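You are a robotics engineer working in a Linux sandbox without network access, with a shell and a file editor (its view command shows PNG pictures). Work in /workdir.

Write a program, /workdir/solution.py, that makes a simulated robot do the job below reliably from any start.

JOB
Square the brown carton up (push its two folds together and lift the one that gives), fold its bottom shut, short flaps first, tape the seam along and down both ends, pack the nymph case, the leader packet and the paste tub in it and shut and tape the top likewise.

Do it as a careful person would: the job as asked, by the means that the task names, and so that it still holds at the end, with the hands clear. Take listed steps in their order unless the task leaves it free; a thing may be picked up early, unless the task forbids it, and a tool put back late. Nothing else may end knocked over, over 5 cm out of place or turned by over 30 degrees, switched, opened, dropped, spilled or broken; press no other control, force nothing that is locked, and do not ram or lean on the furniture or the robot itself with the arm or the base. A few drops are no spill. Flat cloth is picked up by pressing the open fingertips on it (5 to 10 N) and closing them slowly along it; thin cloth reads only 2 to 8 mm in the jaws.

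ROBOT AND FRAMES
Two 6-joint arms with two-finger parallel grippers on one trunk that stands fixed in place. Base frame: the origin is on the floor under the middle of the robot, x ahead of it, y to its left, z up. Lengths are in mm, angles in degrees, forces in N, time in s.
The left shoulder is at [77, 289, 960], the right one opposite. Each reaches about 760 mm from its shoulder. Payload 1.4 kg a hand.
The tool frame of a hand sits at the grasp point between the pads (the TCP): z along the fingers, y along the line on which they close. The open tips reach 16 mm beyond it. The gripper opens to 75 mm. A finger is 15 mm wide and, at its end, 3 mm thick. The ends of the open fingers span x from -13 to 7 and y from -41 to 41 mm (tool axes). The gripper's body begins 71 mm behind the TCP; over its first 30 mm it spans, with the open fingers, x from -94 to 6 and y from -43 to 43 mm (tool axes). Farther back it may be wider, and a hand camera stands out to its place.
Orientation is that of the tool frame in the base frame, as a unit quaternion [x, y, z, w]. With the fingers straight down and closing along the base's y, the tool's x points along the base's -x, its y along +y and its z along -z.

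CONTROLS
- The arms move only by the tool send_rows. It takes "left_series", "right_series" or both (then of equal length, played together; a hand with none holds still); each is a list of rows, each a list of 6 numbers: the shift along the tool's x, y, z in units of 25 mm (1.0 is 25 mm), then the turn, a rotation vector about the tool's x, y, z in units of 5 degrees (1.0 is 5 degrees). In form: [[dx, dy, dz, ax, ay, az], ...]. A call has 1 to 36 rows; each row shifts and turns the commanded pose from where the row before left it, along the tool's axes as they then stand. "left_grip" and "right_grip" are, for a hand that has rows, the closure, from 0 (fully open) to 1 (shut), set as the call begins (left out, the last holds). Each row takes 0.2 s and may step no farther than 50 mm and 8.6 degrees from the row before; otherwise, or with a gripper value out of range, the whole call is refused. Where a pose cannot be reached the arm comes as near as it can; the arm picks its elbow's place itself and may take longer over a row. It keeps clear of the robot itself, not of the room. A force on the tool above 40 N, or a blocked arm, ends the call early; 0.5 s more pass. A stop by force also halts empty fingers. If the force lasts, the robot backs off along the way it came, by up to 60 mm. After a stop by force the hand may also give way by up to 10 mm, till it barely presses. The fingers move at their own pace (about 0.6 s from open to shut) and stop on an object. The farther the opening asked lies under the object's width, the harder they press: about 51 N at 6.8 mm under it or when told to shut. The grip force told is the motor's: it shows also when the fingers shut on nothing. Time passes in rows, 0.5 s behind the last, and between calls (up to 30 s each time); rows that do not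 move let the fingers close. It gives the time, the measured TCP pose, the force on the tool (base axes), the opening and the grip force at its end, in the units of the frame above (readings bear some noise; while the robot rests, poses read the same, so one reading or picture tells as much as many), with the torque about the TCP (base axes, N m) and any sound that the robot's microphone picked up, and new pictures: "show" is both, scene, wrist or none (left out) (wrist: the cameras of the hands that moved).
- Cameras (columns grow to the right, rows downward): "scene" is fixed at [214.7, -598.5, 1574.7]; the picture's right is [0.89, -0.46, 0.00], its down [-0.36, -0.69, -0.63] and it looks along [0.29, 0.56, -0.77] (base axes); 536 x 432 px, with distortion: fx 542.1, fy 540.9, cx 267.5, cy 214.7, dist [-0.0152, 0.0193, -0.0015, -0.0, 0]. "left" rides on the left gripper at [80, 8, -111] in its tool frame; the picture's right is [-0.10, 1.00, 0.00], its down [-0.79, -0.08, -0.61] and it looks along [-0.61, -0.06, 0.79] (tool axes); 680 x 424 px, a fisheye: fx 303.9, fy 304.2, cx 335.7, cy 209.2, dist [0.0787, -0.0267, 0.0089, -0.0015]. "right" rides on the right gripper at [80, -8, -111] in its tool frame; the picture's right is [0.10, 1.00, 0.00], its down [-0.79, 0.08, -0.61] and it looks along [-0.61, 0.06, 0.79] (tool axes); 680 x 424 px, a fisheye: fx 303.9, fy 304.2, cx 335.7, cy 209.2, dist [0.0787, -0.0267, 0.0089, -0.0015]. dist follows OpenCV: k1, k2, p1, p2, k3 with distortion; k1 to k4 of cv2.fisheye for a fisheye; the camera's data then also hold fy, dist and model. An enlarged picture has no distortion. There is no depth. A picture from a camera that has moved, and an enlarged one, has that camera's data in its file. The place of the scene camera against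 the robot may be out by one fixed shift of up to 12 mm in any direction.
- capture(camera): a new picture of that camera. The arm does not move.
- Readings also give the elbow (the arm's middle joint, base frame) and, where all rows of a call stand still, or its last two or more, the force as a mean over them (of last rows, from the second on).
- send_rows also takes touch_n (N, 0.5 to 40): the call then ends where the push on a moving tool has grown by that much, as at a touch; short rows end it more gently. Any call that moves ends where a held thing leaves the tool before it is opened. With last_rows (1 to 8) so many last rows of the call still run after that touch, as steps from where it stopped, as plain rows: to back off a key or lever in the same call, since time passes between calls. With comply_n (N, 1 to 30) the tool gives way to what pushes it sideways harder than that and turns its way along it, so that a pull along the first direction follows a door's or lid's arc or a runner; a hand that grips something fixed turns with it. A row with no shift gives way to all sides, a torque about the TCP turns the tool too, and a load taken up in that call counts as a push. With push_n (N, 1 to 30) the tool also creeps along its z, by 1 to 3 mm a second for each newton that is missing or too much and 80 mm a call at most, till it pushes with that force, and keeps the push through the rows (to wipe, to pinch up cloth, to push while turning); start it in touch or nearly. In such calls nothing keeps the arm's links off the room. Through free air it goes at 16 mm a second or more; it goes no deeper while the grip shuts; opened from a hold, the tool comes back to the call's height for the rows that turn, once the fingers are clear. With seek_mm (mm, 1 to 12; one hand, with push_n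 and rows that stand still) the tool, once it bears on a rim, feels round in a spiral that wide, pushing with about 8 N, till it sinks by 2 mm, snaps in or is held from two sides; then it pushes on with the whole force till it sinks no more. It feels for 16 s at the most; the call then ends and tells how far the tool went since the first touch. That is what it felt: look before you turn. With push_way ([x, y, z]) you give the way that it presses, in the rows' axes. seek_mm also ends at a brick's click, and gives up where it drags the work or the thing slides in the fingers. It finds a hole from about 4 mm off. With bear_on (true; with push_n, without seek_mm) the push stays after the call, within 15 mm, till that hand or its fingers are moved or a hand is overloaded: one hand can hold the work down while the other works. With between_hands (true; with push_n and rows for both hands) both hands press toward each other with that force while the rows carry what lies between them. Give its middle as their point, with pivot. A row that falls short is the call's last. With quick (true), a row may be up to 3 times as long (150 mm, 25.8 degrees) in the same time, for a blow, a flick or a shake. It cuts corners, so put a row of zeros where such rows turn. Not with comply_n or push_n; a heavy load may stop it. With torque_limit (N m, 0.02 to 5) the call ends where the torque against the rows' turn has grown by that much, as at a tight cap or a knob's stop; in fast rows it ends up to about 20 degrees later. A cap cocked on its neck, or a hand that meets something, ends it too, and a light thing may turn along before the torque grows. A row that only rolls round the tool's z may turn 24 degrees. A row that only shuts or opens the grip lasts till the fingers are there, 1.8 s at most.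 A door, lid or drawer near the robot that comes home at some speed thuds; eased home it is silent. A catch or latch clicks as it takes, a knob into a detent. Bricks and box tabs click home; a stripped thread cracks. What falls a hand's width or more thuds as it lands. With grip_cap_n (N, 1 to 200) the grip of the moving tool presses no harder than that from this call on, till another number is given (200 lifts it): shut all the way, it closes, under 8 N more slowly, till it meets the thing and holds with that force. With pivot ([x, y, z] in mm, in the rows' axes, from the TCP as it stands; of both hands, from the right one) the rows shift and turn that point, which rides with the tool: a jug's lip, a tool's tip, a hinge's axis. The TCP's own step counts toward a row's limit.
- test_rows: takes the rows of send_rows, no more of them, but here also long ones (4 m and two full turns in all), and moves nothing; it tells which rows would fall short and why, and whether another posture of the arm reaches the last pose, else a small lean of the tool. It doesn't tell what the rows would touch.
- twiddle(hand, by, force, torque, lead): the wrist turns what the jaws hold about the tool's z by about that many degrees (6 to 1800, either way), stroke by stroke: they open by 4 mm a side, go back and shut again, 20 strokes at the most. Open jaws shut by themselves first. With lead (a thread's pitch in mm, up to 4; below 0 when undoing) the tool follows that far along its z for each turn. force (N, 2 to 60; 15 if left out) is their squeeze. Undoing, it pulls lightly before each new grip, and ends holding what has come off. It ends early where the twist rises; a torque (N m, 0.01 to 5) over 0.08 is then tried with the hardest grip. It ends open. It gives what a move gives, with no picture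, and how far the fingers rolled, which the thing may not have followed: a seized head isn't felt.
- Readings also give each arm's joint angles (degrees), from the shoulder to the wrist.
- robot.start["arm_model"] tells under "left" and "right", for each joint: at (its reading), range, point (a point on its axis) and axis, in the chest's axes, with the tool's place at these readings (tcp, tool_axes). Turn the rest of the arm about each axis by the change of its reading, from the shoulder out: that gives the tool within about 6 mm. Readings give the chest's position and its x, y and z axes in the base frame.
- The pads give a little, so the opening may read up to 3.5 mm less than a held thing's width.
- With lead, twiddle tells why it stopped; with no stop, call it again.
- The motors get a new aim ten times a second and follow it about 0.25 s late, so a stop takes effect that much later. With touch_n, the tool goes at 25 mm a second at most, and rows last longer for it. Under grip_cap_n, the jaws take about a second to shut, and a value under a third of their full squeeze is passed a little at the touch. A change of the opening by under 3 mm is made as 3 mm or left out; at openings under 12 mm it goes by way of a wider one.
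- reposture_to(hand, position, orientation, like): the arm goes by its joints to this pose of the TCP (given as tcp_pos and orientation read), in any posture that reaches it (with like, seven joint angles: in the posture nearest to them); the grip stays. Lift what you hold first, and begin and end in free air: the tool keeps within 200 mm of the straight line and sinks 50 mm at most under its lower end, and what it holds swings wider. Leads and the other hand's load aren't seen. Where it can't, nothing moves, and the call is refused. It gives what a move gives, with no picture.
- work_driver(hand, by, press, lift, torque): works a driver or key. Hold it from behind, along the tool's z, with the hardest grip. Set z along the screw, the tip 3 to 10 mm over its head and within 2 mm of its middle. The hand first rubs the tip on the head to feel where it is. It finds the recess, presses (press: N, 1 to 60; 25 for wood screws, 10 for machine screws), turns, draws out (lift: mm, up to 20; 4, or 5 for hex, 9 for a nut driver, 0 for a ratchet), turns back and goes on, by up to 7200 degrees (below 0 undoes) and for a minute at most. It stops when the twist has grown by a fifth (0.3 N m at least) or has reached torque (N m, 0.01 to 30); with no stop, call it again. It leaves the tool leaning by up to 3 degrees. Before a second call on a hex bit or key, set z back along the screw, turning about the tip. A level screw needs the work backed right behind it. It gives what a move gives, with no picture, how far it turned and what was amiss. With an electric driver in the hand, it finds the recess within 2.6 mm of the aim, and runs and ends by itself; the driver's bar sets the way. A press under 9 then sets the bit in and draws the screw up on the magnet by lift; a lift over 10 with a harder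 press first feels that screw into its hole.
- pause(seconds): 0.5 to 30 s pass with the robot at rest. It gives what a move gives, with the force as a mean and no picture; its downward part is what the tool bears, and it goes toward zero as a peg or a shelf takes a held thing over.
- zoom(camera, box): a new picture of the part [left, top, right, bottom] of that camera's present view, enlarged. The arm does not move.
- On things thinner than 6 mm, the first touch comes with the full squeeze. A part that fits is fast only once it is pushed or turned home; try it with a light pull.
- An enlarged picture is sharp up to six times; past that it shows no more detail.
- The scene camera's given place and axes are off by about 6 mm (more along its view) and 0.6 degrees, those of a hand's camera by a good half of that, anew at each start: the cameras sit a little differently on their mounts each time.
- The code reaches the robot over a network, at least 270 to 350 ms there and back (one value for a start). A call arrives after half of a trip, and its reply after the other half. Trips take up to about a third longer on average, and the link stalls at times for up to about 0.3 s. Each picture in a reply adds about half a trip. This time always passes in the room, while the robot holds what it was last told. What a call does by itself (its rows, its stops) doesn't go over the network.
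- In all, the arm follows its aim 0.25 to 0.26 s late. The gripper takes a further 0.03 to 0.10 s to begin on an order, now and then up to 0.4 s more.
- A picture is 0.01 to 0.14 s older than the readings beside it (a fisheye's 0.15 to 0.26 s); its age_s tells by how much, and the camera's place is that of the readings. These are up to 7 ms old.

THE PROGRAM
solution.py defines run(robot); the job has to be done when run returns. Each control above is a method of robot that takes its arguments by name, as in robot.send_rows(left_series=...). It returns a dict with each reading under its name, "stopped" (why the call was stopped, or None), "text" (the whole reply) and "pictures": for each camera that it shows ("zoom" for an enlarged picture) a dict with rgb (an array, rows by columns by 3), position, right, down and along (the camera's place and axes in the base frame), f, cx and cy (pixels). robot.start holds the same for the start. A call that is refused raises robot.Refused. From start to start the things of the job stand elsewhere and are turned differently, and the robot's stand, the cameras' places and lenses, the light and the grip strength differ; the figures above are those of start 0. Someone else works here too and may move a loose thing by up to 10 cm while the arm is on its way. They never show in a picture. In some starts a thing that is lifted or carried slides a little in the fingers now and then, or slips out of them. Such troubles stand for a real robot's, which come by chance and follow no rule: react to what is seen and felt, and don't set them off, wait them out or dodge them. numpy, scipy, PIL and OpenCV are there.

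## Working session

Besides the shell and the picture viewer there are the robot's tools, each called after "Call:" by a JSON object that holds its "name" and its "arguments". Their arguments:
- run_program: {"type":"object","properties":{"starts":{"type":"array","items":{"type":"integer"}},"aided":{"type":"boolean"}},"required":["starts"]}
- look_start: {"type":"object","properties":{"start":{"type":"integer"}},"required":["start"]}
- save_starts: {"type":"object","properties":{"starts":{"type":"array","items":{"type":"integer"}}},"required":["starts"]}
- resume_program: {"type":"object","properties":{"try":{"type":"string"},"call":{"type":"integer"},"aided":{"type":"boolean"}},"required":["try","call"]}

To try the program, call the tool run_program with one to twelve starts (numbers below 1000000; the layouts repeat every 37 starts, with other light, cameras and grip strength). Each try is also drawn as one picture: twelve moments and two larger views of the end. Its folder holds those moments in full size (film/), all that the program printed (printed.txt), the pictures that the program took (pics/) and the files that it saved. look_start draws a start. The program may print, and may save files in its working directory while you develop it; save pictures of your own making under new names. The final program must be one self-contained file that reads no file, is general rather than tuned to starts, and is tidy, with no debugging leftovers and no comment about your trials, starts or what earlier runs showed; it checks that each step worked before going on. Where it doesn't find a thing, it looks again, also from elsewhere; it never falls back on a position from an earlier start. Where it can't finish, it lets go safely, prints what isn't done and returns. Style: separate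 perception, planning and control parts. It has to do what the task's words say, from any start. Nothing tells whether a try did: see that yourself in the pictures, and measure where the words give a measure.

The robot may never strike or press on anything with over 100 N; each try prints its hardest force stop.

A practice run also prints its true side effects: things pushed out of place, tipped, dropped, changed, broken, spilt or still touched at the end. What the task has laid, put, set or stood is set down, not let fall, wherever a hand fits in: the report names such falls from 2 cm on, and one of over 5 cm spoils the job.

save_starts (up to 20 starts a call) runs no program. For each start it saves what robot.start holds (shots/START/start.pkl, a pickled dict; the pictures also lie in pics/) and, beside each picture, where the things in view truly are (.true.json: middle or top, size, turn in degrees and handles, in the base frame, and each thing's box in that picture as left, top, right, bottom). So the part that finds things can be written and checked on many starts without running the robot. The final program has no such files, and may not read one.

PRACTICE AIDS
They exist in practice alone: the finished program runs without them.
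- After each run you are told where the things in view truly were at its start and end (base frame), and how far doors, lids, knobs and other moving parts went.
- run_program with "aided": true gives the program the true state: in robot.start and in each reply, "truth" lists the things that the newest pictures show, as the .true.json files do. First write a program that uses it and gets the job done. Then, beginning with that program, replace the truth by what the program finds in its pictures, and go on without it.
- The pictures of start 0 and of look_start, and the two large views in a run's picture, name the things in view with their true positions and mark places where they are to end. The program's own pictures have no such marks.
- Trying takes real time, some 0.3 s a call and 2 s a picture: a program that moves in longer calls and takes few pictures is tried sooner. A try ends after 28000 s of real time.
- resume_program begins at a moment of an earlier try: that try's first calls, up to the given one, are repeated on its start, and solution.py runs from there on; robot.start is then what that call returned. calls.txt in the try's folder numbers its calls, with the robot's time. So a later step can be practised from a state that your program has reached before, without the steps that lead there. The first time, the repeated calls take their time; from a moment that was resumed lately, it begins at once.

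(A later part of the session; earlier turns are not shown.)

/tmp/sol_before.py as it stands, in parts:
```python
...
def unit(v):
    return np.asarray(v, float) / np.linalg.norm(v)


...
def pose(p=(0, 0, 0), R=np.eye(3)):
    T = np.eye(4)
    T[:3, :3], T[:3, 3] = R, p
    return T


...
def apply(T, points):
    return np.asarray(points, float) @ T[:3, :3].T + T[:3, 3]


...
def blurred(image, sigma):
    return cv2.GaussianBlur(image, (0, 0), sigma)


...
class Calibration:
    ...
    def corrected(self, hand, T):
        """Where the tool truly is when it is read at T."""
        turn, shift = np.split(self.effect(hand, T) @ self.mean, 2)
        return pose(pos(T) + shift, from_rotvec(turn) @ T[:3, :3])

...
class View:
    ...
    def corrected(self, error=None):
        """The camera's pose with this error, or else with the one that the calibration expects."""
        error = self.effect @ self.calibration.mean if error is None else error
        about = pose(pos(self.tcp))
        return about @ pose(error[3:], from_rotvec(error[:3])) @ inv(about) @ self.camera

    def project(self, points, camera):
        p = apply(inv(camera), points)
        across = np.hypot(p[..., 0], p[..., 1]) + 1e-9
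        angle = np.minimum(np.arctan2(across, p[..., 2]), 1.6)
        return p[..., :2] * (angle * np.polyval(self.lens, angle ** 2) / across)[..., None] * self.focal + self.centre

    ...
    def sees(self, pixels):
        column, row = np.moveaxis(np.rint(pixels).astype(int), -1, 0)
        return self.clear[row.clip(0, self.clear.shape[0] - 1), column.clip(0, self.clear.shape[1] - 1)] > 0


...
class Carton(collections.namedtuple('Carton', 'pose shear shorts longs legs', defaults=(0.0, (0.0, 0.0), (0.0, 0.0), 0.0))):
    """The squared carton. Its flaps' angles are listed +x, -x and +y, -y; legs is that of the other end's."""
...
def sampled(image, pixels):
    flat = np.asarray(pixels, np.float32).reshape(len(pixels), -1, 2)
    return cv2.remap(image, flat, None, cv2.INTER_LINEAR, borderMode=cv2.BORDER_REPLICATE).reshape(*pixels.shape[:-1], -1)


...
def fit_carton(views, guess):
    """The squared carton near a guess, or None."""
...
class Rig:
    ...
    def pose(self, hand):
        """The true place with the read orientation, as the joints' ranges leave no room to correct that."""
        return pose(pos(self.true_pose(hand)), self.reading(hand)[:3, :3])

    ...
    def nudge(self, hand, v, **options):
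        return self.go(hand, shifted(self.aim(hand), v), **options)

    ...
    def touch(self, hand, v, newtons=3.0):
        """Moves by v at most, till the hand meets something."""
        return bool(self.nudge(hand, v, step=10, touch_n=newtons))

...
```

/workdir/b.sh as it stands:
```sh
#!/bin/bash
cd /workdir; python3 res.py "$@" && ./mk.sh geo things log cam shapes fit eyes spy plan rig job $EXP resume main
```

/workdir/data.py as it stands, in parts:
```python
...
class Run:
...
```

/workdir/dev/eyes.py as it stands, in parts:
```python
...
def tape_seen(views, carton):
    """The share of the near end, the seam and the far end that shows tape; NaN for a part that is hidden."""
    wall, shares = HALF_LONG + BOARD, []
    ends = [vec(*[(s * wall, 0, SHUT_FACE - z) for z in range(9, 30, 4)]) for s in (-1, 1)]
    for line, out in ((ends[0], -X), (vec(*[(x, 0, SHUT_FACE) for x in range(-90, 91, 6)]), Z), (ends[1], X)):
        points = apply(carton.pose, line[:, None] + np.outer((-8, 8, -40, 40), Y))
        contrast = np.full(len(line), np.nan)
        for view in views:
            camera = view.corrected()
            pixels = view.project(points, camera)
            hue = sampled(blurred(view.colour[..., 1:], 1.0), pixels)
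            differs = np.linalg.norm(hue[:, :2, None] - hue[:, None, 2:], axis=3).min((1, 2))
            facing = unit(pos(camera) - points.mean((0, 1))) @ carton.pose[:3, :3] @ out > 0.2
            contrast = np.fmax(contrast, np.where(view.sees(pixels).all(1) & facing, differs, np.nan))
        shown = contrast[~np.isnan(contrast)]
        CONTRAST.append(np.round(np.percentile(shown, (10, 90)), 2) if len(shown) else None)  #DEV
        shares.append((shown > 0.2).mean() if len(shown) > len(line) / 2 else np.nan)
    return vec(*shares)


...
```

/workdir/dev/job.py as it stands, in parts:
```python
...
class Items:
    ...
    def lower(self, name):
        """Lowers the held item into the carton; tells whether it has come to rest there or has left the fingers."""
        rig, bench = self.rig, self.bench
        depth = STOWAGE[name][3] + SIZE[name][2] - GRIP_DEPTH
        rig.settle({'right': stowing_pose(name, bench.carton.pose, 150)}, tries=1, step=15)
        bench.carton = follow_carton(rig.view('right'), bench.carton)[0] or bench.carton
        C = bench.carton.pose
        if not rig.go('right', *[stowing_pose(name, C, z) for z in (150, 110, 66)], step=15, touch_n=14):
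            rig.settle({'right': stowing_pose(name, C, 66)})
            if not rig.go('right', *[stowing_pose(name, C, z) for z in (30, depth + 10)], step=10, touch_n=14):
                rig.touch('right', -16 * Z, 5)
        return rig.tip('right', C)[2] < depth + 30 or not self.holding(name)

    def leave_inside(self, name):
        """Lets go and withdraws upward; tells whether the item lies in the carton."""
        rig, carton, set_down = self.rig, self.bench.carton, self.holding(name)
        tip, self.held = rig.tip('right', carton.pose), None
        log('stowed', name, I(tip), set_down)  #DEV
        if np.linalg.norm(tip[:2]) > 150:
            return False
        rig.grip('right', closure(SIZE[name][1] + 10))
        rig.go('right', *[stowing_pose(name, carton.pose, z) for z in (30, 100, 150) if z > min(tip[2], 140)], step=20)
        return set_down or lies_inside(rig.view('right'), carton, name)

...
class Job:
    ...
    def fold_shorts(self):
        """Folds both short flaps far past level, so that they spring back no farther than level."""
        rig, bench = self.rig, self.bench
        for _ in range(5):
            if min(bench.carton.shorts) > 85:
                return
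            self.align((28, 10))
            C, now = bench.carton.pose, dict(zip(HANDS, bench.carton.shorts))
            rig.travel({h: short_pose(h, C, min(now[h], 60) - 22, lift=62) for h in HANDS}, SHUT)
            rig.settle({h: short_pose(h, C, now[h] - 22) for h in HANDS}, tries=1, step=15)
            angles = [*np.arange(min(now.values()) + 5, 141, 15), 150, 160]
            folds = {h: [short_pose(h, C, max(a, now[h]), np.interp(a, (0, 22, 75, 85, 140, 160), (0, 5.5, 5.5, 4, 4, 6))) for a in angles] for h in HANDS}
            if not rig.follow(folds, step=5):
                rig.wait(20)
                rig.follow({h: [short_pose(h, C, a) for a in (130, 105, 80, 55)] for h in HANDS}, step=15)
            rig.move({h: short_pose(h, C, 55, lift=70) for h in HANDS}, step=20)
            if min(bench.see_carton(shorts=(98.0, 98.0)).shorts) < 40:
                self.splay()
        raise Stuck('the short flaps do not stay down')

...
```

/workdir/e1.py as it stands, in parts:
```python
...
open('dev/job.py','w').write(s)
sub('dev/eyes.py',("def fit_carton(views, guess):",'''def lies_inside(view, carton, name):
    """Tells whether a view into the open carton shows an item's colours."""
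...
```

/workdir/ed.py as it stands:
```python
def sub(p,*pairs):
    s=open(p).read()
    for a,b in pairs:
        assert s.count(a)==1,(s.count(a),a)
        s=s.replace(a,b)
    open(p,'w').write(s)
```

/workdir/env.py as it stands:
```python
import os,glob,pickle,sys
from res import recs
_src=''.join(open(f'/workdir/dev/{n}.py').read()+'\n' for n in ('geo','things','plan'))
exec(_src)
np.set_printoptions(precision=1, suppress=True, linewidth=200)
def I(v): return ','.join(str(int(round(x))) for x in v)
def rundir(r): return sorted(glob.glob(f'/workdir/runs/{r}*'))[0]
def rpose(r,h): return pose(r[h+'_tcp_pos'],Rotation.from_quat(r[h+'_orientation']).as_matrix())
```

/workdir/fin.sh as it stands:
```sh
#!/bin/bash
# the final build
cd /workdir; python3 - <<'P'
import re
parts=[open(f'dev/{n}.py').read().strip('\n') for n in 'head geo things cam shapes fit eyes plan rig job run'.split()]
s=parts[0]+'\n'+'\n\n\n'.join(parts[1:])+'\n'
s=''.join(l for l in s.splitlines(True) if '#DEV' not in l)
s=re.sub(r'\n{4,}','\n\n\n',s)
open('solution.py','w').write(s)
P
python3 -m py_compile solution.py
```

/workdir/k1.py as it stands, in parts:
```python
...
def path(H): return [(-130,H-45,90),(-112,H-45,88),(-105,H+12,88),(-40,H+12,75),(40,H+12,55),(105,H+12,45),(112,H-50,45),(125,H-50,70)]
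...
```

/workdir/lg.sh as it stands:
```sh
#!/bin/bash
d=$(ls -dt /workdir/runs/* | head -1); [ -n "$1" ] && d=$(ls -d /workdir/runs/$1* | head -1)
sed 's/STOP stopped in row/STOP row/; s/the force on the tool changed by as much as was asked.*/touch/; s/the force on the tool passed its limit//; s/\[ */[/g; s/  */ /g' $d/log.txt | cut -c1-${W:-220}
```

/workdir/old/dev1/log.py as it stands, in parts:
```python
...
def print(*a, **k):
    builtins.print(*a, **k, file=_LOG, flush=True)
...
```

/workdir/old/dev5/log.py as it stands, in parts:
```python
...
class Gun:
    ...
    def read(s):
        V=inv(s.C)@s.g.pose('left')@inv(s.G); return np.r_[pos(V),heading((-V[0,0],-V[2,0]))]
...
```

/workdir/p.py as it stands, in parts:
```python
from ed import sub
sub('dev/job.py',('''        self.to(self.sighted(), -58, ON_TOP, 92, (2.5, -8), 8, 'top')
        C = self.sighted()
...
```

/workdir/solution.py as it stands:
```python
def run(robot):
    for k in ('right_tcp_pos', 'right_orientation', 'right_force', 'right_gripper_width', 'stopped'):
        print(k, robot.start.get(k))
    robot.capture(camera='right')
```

Call:
{"name": "resume_program", "arguments": {"try": "098_start221", "call": 399}}

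```text
start 221: the program ran to its end; ended at 938 s after 1 calls; force stops 0; side effects: swap leaders is still touched; picture: runs/099_start221/film.png
truly, at the start (base frame, mm): brown carton middle [480.0, 253.0, 732.0], turned -85.0 degrees; nymph case middle [711.0, -206.0, 743.0], turned -44.0 degrees; brown carton inside top [440.0, 249.0, 803.0], turned -85.0 degrees; leader packet middle [480.0, -164.0, 744.0], turned 118.0 degrees; paste tub middle [412.0, -42.0, 746.0], turned -14.0 degrees; spool nut middle [560.0, -505.0, 775.0], turned -90.0 degrees; reel spool middle [560.0, -505.0, 759.0], turned -130.0 degrees; brown carton left bottom flap middle [400.0, 276.0, 738.0], turned to 0.0 degrees (shut 90.0, open 0.0); brown carton front bottom flap middle [399.0, 246.0, 732.0], turned to 0.0 degrees (shut 90.0, open 0.0); reel frame middle [566.0, -505.0, 754.0], turned -90.0 degrees; brown carton back bottom flap middle [410.0, 106.0, 741.0], turned to 0.0 degrees (shut 90.0, open 0.0); brown carton left wall middle [477.0, 283.0, 738.0], turned to 2.0 degrees (shut 90.0, open 0.0); brown carton right bottom flap middle [417.0, 77.0, 734.0], turned to -0.0 degrees (shut 90.0, open 0.0); scrap tray middle [560.0, -305.0, 741.0], turned -87.0 degrees; brown carton back wall middle [491.0, 113.0, 741.0], turned to 178.0 degrees (shut 90.0, open 0.0); brown carton right wall middle [494.0, 83.0, 734.0], turned to 2.0 degrees (shut 90.0, open 0.0)
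truly, at the end (base frame, mm): brown carton middle [411.0, 92.0, 777.0], turned 29.0 degrees; nymph case middle [443.0, 37.0, 747.0], turned -57.0 degrees; brown carton inside top [445.0, 29.0, 738.0], turned 29.0 degrees; leader packet middle [447.0, -4.0, 776.0], turned -62.0 degrees; paste tub middle [407.0, -581.0, 746.0], turned -68.0 degrees; brown carton back wall middle [485.0, -32.0, 777.0], turned to 92.5 degrees (shut 90.0, open 0.0); brown carton back bottom flap middle [468.0, 0.0, 732.0], turned to 90.1 degrees (shut 90.0, open 0.0); brown carton back top flap middle [485.0, -32.0, 859.0], turned to -1.4 degrees (shut 90.0, open 0.0); brown carton left bottom flap middle [389.0, -1.0, 738.0], turned to 94.2 degrees (shut 90.0, open 0.0); brown carton left wall middle [358.0, -19.0, 777.0], turned to 87.5 degrees (shut 90.0, open 0.0); brown carton front bottom flap middle [428.0, 60.0, 732.0], turned to 90.4 degrees (shut 90.0, open 0.0); brown carton left top flap middle [359.0, -19.0, 855.0], turned to 1.2 degrees (shut 90.0, open 0.0); brown carton front top flap middle [410.0, 92.0, 859.0], turned to -1.4 degrees (shut 90.0, open 0.0); brown carton right top flap middle [537.0, 79.0, 855.0], turned to 0.0 degrees (shut 90.0, open 0.0); scrap tray middle [560.0, -305.0, 741.0], turned -87.0 degrees; red tape gun middle [503.0, 422.0, 759.0], turned -61.0 degrees
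truly, parts that move: brown carton left bottom flap turns from 90 (shut) to 0 (open) degrees: 0 at the start, 0 to 160.9 on the way, 94.2 at the end; brown carton front bottom flap turns from 90 (shut) to 0 (open) degrees: 0 at the start, -7.4 to 90.6 on the way, 90.4 at the end; brown carton back bottom flap turns from 90 (shut) to 0 (open) degrees: 0 at the start, -20.3 to 90.4 on the way, 90.1 at the end; brown carton left wall turns from 90 (shut) to 0 (open) degrees: 2 at the start, 2 to 135 on the way, 87.5 at the end; brown carton right bottom flap turns from 90 (shut) to 0 (open) degrees: -0 at the start, -0 to 162 on the way, 95.3 at the end; brown carton back wall turns from 90 (shut) to 0 (open) degrees: 178 at the start, 45 to 178 on the way, 92.5 at the end; brown carton right wall turns from 90 (shut) to 0 (open) degrees: 2 at the start, 2 to 135 on the way, 87.5 at the end; brown carton left top flap turns from 90 (shut) to 0 (open) degrees: 0 at the start, 0 to 1.3 on the way, 1.2 at the end
right_tcp_pos [456.8, -11.5, 795.0]
right_orientation [0.862, -0.507, -0.009, 0.027]
right_force [0.8, 1.1, 3.1]
right_gripper_width 50.8
stopped stopped in row 2 (right hand): the force on the tool changed by as much as was asked; the commanded pose now lies on the row's line, as far along as the tool got
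```

```bash
cd /workdir && ./fin.sh && cat > tc.py <<'E'
from data import *
from multiprocessing import Pool
def contrasts(views,carton):
    wall=HALF_LONG+BOARD; res=[]
    ends=[vec(*[(s*wall,0,SHUT_FACE-z) for z in range(9,30,4)]) for s in (-1,1)]
    for line,out in ((ends[0],-X),(vec(*[(x,0,SHUT_FACE) for x in range(-90,91,6)]),Z),(ends[1],X)):
        points=apply(carton.pose,line[:,None]+np.outer((-8,8,-40,40),Y)); row=[]
        for w in (0,1):
            contrast=np.full(len(line),np.nan)
            for view in views:
                camera=view.corrected(); pixels=view.project(points,camera)
                hue=sampled(blurred(view.colour,1.5 if w else 1.0),pixels)*(w,1,1)
                differs=np.linalg.norm(hue[:,:2,None]-hue[:,None,2:],axis=3).min((1,2))
                facing=unit(pos(camera)-points.mean((0,1)))@carton.pose[:3,:3]@out>0.2
                contrast=np.fmax(contrast,np.where(view.sees(pixels).all(1)&facing,differs,np.nan))
            shown=contrast[~np.isnan(contrast)]
            row.append(I(100*np.percentile(shown,(20,50,80))) if len(shown) else '-')
        res.append(' '.join(row))
    return res
def one(d):
    out=[]
    R=Run(d)
    for c in R.calls:
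        if c[0]!='tape_seen': continue
        vs=[R.view(i) for i in c[1]]; K=Carton(*c[2][0])
        K=fit_carton(vs[:2],K) or K
        out.append(f'{R.name} v{c[1][-1]} '+' | '.join(contrasts(vs,K)))
    return out
if __name__=='__main__':
    ds=[d[5:] for d in sorted(glob.glob('runs/0[89]*')) if os.path.exists(d+'/rec.pkl') and 'tape seen' in open(d+'/log.txt').read()]
    for o in Pool(os.cpu_count()).imap(one,ds):
        for l in o: print(l)
E
nproc; OMP_NUM_THREADS=1 python3 tc.py
```

```text
2
084_start10 v17 113,114,116 117,119,121 | 86,90,94 88,92,97 | 1,1,1 1,1,2
084_start10 v23 107,107,110 111,112,114 | 89,93,96 91,96,97 | 0,1,1 1,1,2
084_start10 v43 109,110,111 112,113,115 | 86,93,96 89,95,99 | 1,1,1 1,1,1
084_start10 v63 113,115,117 117,120,121 | 88,92,97 91,95,100 | 0,1,2 1,2,2
085_start10 v17 109,110,111 112,114,116 | 85,91,96 87,93,98 | 44,50,53 43,48,53
085_start10 v64 108,109,110 110,111,112 | 90,93,96 92,95,98 | 53,55,61 48,50,55
086_start37 v55 7,12,18 8,16,21 | 87,100,102 87,103,106 | 1,2,2 2,3,3
086_start37 v75 47,52,64 48,52,65 | 99,102,105 102,105,110 | 2,3,3 2,3,6
086_start40 v60 105,112,121 108,113,124 | 83,86,91 86,89,94 | 85,99,105 89,102,106
086_start40 v109 101,111,112 107,111,113 | 88,91,95 92,94,98 | 50,51,52 52,52,53
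086_start54 v56 112,115,118 117,118,121 | 88,90,94 91,94,98 | 36,36,39 36,36,39
086_start54 v105 90,111,112 87,114,116 | 87,90,98 90,93,102 | 66,66,66 58,58,58
086_start55 v59 109,110,112 112,113,117 | 96,99,103 99,102,106 | 54,55,55 56,57,57
086_start55 v114 113,116,119 111,119,121 | 97,99,104 100,102,106 | 74,77,81 77,79,82
086_start59 v69 102,105,105 108,109,110 | 82,92,104 85,95,108 | 79,83,85 84,86,89
087_start1 v71 95,96,101 100,101,106 | 79,83,86 82,86,89 | 61,61,62 62,62,63
087_start37 v76 10,18,26 14,21,29 | 47,102,103 65,105,107 | 18,20,23 18,21,22
087_start37 v127 46,88,101 51,86,101 | 47,102,105 68,107,109 | 8,11,11 11,13,15
087_start59 v76 105,108,109 111,112,112 | 87,96,105 90,100,109 | 73,76,79 76,79,81
087_start59 v127 96,101,104 100,104,106 | 94,99,107 96,103,111 | 88,90,92 91,92,94
087_start7 v52 116,118,119 121,122,122 | 84,86,88 87,89,91 | 64,68,72 66,70,75
087_start7 v105 115,120,122 116,124,125 | 85,87,90 88,90,91 | 47,47,49 47,47,49
093_start11 v30 99,101,104 103,105,106 | 100,102,109 103,104,111 | 33,39,43 33,39,44
094_start12 v54 103,106,109 107,108,113 | 91,92,96 94,96,100 | 54,54,55 55,55,57
094_start12 v107 97,100,104 99,103,104 | 91,94,98 95,97,100 | 83,84,87 85,86,89
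094_start14 v60 101,103,105 105,107,110 | 85,87,95 88,90,98 | 63,68,74 63,67,73
094_start14 v110 99,100,105 102,103,106 | 85,88,94 88,92,97 | 66,68,71 62,64,66
094_start23 v59 111,114,115 116,117,121 | 87,90,94 90,93,98 | 44,46,50 46,47,52
094_start23 v109 110,117,119 111,120,122 | 87,91,94 91,95,98 | 57,59,61 59,60,62
094_start31 v76 90,90,91 94,94,94 | 87,88,100 90,91,103 | 60,60,61 57,58,59
094_start31 v124 92,99,102 95,99,104 | 90,92,101 94,96,103 | 13,15,16 11,11,12
094_start4 v52 110,113,114 115,116,117 | 84,86,88 87,89,91 | 83,86,91 85,89,92
094_start4 v107 116,121,124 118,123,127 | 83,85,88 86,88,91 | 65,65,65 67,67,68
094_start5 v63 98,99,101 103,103,105 | 93,97,105 95,100,108 | 53,56,57 56,57,59
094_start71 v69 101,104,108 105,107,110 | 114,115,116 118,119,120 | 23,24,24 24,24,25
094_start71 v115 96,98,101 100,101,102 | 112,113,115 117,118,120 | 41,42,43 41,42,44
094_start8 v64 100,102,109 98,107,111 | 98,103,111 102,106,115 | 54,55,56 55,56,58
094_start8 v103 98,111,113 95,115,116 | 1,1,2 2,2,2 | 1,1,1 1,2,3
094_start8 v124 104,115,115 100,117,119 | 99,102,109 103,105,112 | 66,73,77 68,75,79
095_start13 v53 106,107,109 105,107,108 | 87,99,104 92,102,108 | 50,54,56 51,55,57
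095_start13 v103 119,120,121 117,123,124 | 92,102,106 97,106,110 | 24,25,25 26,27,29
095_start15 v62 103,104,108 101,108,113 | 87,92,98 90,94,101 | 70,71,74 71,72,75
095_start15 v112 105,106,107 102,109,111 | 91,95,101 95,97,103 | 88,94,97 92,96,99
095_start21 v67 104,111,117 110,113,120 | 103,105,110 108,110,114 | 19,20,21 21,22,22
095_start21 v115 92,106,107 94,108,109 | 103,107,110 108,111,114 | 33,34,36 33,34,36
095_start24 v57 118,121,122 124,125,127 | 97,98,105 99,102,108 | 38,40,41 38,39,41
095_start24 v106 112,114,116 114,116,117 | 95,97,106 99,101,108 | 65,72,73 63,68,69
095_start27 v59 108,109,116 111,112,118 | 96,99,104 100,102,107 | 46,47,48 48,49,49
095_start27 v107 106,108,111 103,112,113 | 97,99,103 101,103,105 | 90,93,95 92,96,97
095_start33 v61 97,98,103 101,102,104 | 90,93,102 93,96,105 | 62,63,64 64,65,65
095_start33 v110 85,85,91 87,88,90 | 90,94,103 94,97,106 | 87,89,90 90,91,92
095_start35 v53 83,89,91 88,92,93 | 1,3,107 2,3,110 | 1,2,2 1,2,2
095_start35 v70 107,109,110 109,113,115 | 2,3,105 2,4,109 | 2,2,4 2,2,3
095_start35 v88 - - | 1,2,37 2,4,38 | 1,2,2 2,3,4
095_start35 v107 - - | 2,3,35 2,4,36 | 1,2,3 2,3,3
095_start9 v58 105,110,119 106,115,121 | 96,97,104 99,100,108 | 46,49,50 46,50,51
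095_start9 v107 90,115,117 88,117,121 | 98,99,106 101,103,108 | 61,65,68 62,65,69
096_start35 v30 96,101,109 98,102,114 | 94,99,105 99,103,108 | 33,35,39 34,35,39
096_start35 v80 101,103,105 99,106,107 | 96,98,106 100,102,109 | 54,61,63 57,62,64
```

```bash
cd /workdir && for r in runs/0[7-9]*; do [ -f $r/log.txt ] && awk -v r=${r:5} '/fold_shorts/{f=1} /> fit_carton/{if(f){print r, $6,$7,$8,$9,$10,$11,$12; f=0}}' $r/log.txt; done | column -c 200; grep -n "angles = " runs/07[4-9]*/solution.py runs/08[01]*/solution.py | grep -v "(0, 5" | cut -c1-170;  W=200 ./lg.sh 095_start9 | grep -A1 "fold_shorts" | head -12 | cut -c1-200
```

```text
runs/074_start10/solution.py:1272:            angles = [*np.arange(min(now.values()) + 5, 141, 15), 150, 160]
runs/075_start17/solution.py:1276:            angles = [*np.arange(min(now.values()) + 5, 141, 15), 150, 160]
runs/075_start3/solution.py:1276:            angles = [*np.arange(min(now.values()) + 5, 141, 15), 150, 160]
runs/075_start34/solution.py:1276:            angles = [*np.arange(min(now.values()) + 5, 141, 15), 150, 160]
runs/076_start0/solution.py:1325:            angles = [*np.arange(min(now.values()) + 5, 141, 15), 150, 160]
runs/076_start18/solution.py:1325:            angles = [*np.arange(min(now.values()) + 5, 141, 15), 150, 160]
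runs/076_start3/solution.py:1325:            angles = [*np.arange(min(now.values()) + 5, 141, 15), 150, 160]
runs/077_start0/solution.py:1387:            angles = [*np.arange(min(now.values()) + 5, 141, 15), 150, 160]
runs/077_start17/solution.py:1387:            angles = [*np.arange(min(now.values()) + 5, 141, 15), 150, 160]
runs/077_start18/solution.py:1387:            angles = [*np.arange(min(now.values()) + 5, 141, 15), 150, 160]
runs/077_start3/solution.py:1387:            angles = [*np.arange(min(now.values()) + 5, 141, 15), 150, 160]
runs/078_start0/solution.py:1411:            angles = [*np.arange(min(now.values()) + 5, 141, 15), 150, 160]
runs/078_start17/solution.py:1411:            angles = [*np.arange(min(now.values()) + 5, 141, 15), 150, 160]
runs/078_start18/solution.py:1411:            angles = [*np.arange(min(now.values()) + 5, 141, 15), 150, 160]
runs/078_start3/solution.py:1411:            angles = [*np.arange(min(now.values()) + 5, 141, 15), 150, 160]
runs/079_start0/solution.py:1423:            angles = [*np.arange(min(now.values()) + 5, 141, 15), 150, 160]
runs/079_start0/solution.py:1446:            angles = np.linspace(min(now.values()), 88, 7)
runs/079_start17/solution.py:1423:            angles = [*np.arange(min(now.values()) + 5, 141, 15), 150, 160]
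runs/079_start17/solution.py:1446:            angles = np.linspace(min(now.values()), 88, 7)
runs/079_start18/solution.py:1423:            angles = [*np.arange(min(now.values()) + 5, 141, 15), 150, 160]
runs/079_start18/solution.py:1446:            angles = np.linspace(min(now.values()), 88, 7)
runs/079_start3/solution.py:1423:            angles = [*np.arange(min(now.values()) + 5, 141, 15), 150, 160]
runs/079_start3/solution.py:1446:            angles = np.linspace(min(now.values()), 88, 7)
runs/080_start17/solution.py:1424:            angles = [*np.arange(min(now.values()) + 5, 141, 15), 150, 160]
runs/081_start0/solution.py:1428:            angles = [*np.arange(min(now.values()) + 5, 141, 15), 150, 160]
#422 fold_shorts l 466,103,1006 d6,1,-2 r1,-2,0 F-4,2,-1 w0 m11 r 306,-23,1007 d2,-2,-1 r-1,0,-2 F0,-2,2 w0 m22 
#424 fold_shorts l 460,105,940 d1,3,-5 r1,0,0 F4,-1,0 w0 m27 r 304,-24,946 d1,-3,0 r-1,0,-1 F0,-1,0 w0 m36 
#425 fold_shorts l 462,101,945 d3,-1,0 r0,-1,0 F4,-1,1 w0 m27 r 305,-21,945 d2,1,-1 r0,-1,0 F0,0,2 w0 m36 
#433 fold_shorts l 453,94,869 d-12,-7,3 r-3,3,0 F-4,-1,2 w0 m50 r 320,-8,864 d20,18,0 r4,-5,1 F1,2,5 w0 m24 
#456 fold_shorts l 447,85,937 d6,-4,3 r-1,-2,1 F-4,1,-1 w0 m33 r 335,1,931 d6,5,-3 r1,-1,1 F2,1,0 w0 m37 
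#458 fold_shorts l 449,85,1007 d8,-4,3 r-1,-2,1 F-3,1,-1 w0 m16 r 336,2,1002 d7,6,-2 r1,-2,1 F-2,-1,0 w0 m21 
#461 watch l 305,177,1074 d4,-5,2 r-2,-1,0 F1,-1,1 w75 m11 r 306,-90,1071 d5,7,-1 r1,-1,3 F2,1,1 w75 m16 
--
#984 fold_shorts l 493,115,936 d4,-2,3 r1,-2,0 F-3,0,-2 w0 m24 r 287,-36,932 d2,-2,-1 r-1,0,-2 F0,0,1 w0 m40 
#986 fold_shorts l 490,116,876 d1,-2,5 r1,-1,0 F0,-1,2 w0 m37 r 286,-36,870 d1,-3,-1 r-1,0,-1 F0,0,1 w0 m45 
#987 fold_shorts l 491,117,871 d2,0,0 r0,0,0 F-1,0,1 w0 m38 r 286,-32,870 d1,2,-1 r0,0,0 F0,0,0 w0 m44 
#996 fold_shorts l 446,85,805 d-6,-6,0 r-2,2,0 F-4,-1,3 w0 m59 r 330,1,804 d13,16,3 r4,-3,1 F-1,2,3 w0 m41 bash: column: command not found
```

```bash
cd /workdir && for r in runs/0[89]*; do [ -f $r/log.txt ] && awk -v r=${r:5} '/ fold_shorts /{f=1} /> fit_carton/{if(f){printf "%s %s %s %s | ", r, $7,$8,$12; f=0}}' $r/log.txt; done | fold -w 220; echo; grep -n "def scan" -A22 dev/fit.py
```

```text
080_start17 L-1,-4   | 081_start0 L-1,-5   | 081_start0 L-1,-2   | 083_start10 S107,107 L-1,-10 f1,1,1,0,-3 | 085_start10 S98,105 L-1,0 f1,3,2,0,1 | 086_start37 S101,98 L-1,-5 f0,2,2,0,0 | 086_start40 S100,102 L-1,-4 f1,
1,1,0,0 | 086_start40 S97,100 L-2,-1 f1,2,1,0,1 | 086_start54 S104,105 L-2,-3 f1,1,1,0,1 | 086_start54 S97,104 L-2,0 f0,2,1,0,1 | 086_start55 S102,103 L-2,-3 f1,2,2,0,0 | 086_start55 S98,102 L-2,0 f1,2,1,0,1 | 086_start5
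9 S108,109 L-1,-4 f1,1,2,0,0 | 087_start1 S106,106 L-16,-4 f1,1,1,-2,2 | 087_start1 S88,106 L-2,1 f0,1,1,0,2 | 087_start11 S105,104 L-23,-5 f2,2,0,0,1 | 087_start19 S104,100 L-18,-4 f1,3,3,0,0 | 087_start37 S102,101 L-1,
-5 f0,3,2,0,0 | 087_start37 S103,102 L-1,-1 f0,4,4,0,1 | 087_start59 S104,104 L-13,-4 f1,1,2,0,1 | 087_start59 S96,104 L-10,0 f0,3,2,-1,1 | 087_start7 S104,103 L-1,-2 f2,3,2,1,2 | 087_start7 S100,104 L-1,-1 f1,2,2,0,0 | 
093_start11 S110,109 L-23,-5 f0,4,2,1,1 | 094_start12 S105,104 L0,-8 f1,2,1,1,-3 | 094_start12 S100,106 L-1,-1 f0,2,2,0,0 | 094_start14 S104,103 L-1,-4 f1,2,1,0,0 | 094_start14 S99,104 L-2,0 f1,2,1,0,1 | 094_start23 S107
,108 L-1,-4 f1,0,1,0,0 | 094_start23 S98,104 L-1,-1 f1,2,1,0,0 | 094_start31 S101,102 L0,-1 f1,1,2,1,0 | 094_start31 S100,105 L-1,0 f0,2,2,0,1 | 094_start4 S106,106 L-1,-4 f1,1,1,0,0 | 094_start4 S100,107 L1,-1 f1,2,2,0,
0 | 094_start5 S105,106 L-1,-5 f1,1,2,1,0 | 094_start71 S106,108 L0,-4 f0,2,3,1,0 | 094_start71 S100,105 L-1,0 f0,3,1,0,1 | 094_start8 S104,106 L-1,-5 f0,0,2,1,-1 | 094_start8 S100,105 L-1,-1 f0,4,3,0,1 | 095_start13 S10
7,108 L-1,-1 f1,1,1,0,1 | 095_start13 S100,101 L0,0 f0,2,2,0,1 | 095_start15 S106,109 L-1,-4 f0,1,3,0,0 | 095_start15 S99,107 L-3,0 f0,2,2,-1,1 | 095_start21 S104,105 L-1,-6 f1,1,2,0,0 | 095_start21 S101,106 L0,-1 f0,2,3
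,0,0 | 095_start24 S102,104 L-1,-4 f1,0,2,0,-1 | 095_start24 S99,104 L-2,0 f0,3,2,-1,1 | 095_start27 S106,107 L-2,-2 f1,2,2,0,0 | 095_start27 S99,104 L-2,0 f0,2,2,0,1 | 095_start33 S105,107 L-1,-5 f0,1,3,1,-1 | 095_start
33 S100,106 L-2,-1 f0,3,1,0,1 | 095_start35 S106,108 L-1,-4 f0,2,3,0,0 | 095_start9 S107,108 L-1,-5 f1,1,2,0,0 | 095_start9 S99,104 L-2,0 f1,2,1,0,1 | 096_start35 S107,107 L0,-4 f0,4,3,1,0 | 096_start35 S98,102 L-2,0 f0,
2,2,0,1 | 
219:    def scan(self, index, values, tint):
220-        """Sets one parameter to the value that leaves the fewest edges missing; returns how far it moved."""
221-        before, scores = self.params[index], []
222-        for value in values:
223-            self.params[index] = value
224-            edges = np.clip(10 * self.support(6, 3) - 0.5, -2, 0.7).sum()
225-            inside = sum(self.covered(k, tint).sum() for k in range(len(self.views)))
226-            scores.append(edges + 2 * inside - min(abs(value - self.guess[index]) / 5, 8))
227-        self.params[index] = self.guess[index] = values[np.argmax(scores)]
228-        return abs(self.params[index] - before)
229-
230-    def fix(self, index, values):
231-        self.params[index] = self.guess[index] = values
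232-        self.spread[index] = 0.01
233-        return self
234-
235-    def doubt(self):
236-        return np.sqrt(np.diag(self.covariance))[:len(self.params)]
237-
238-    def teach(self):
239-        """Passes on to the calibration what this fit has shown."""
240-        n = len(self.params)
241-        self.views[0].calibration.learn(self.views, self.errors.ravel(), self.covariance[n:, n:])
```

```bash
cd /workdir && python3 - <<'E'
from ed import sub
sub('dev/eyes.py',
("""            hue = sampled(blurred(view.colour[..., 1:], 1.0), pixels)
            differs = np.linalg.norm(hue[:, :2, None] - hue[:, None, 2:], axis=3).min((1, 2))
""","""            colour = sampled(blurred(view.colour, 1.5), pixels)
            differs = np.linalg.norm(colour[:, :2, None] - colour[:, None, 2:], axis=3).min((1, 2))
"""),
("(shown > 0.2).mean()","(shown > 0.11).mean()"))
sub('dev/job.py',
("""                rig.touch('right', -16 * Z, 5)
        return rig.tip""","""                self.centre(C)
                rig.touch('right', -16 * Z, 5)
        return rig.tip"""),
("""    def leave_inside(self, name):""","""    def centre(self, C):
        \"\"\"Makes up for the joints' friction, so that the item stays clear of the short flaps' swing.\"\"\"
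        for _ in range(3):
            off = self.rig.tip('right', C)[0]
            if abs(off) > 3:
                self.rig.nudge('right', -0.8 * off * C[:3, 0], step=8)

    def leave_inside(self, name):"""),
("""        for _ in range(5):
            if min(bench.carton.shorts) > 85:""","""        for deepest in (152, 156, 160, 160, 160):
            if min(bench.carton.shorts) > 85:"""),
("141, 15), 150, 160]","136, 15), 143, deepest]"))
E
grep -n "taped(" dev/eyes.py; ./b.sh - 0 9; grep -n "deepest" solution.py
```

```text
167:    def taped(fit, least):
174:        for _ in range(0 if taped(fit, 78) else 3):
179:        if guess.changed(fit.params).shut() or taped(fit, 62):
2328:        for deepest in (152, 156, 160, 160, 160):
2335:            angles = [*np.arange(min(now.values()) + 5, 136, 15), 143, deepest]
```

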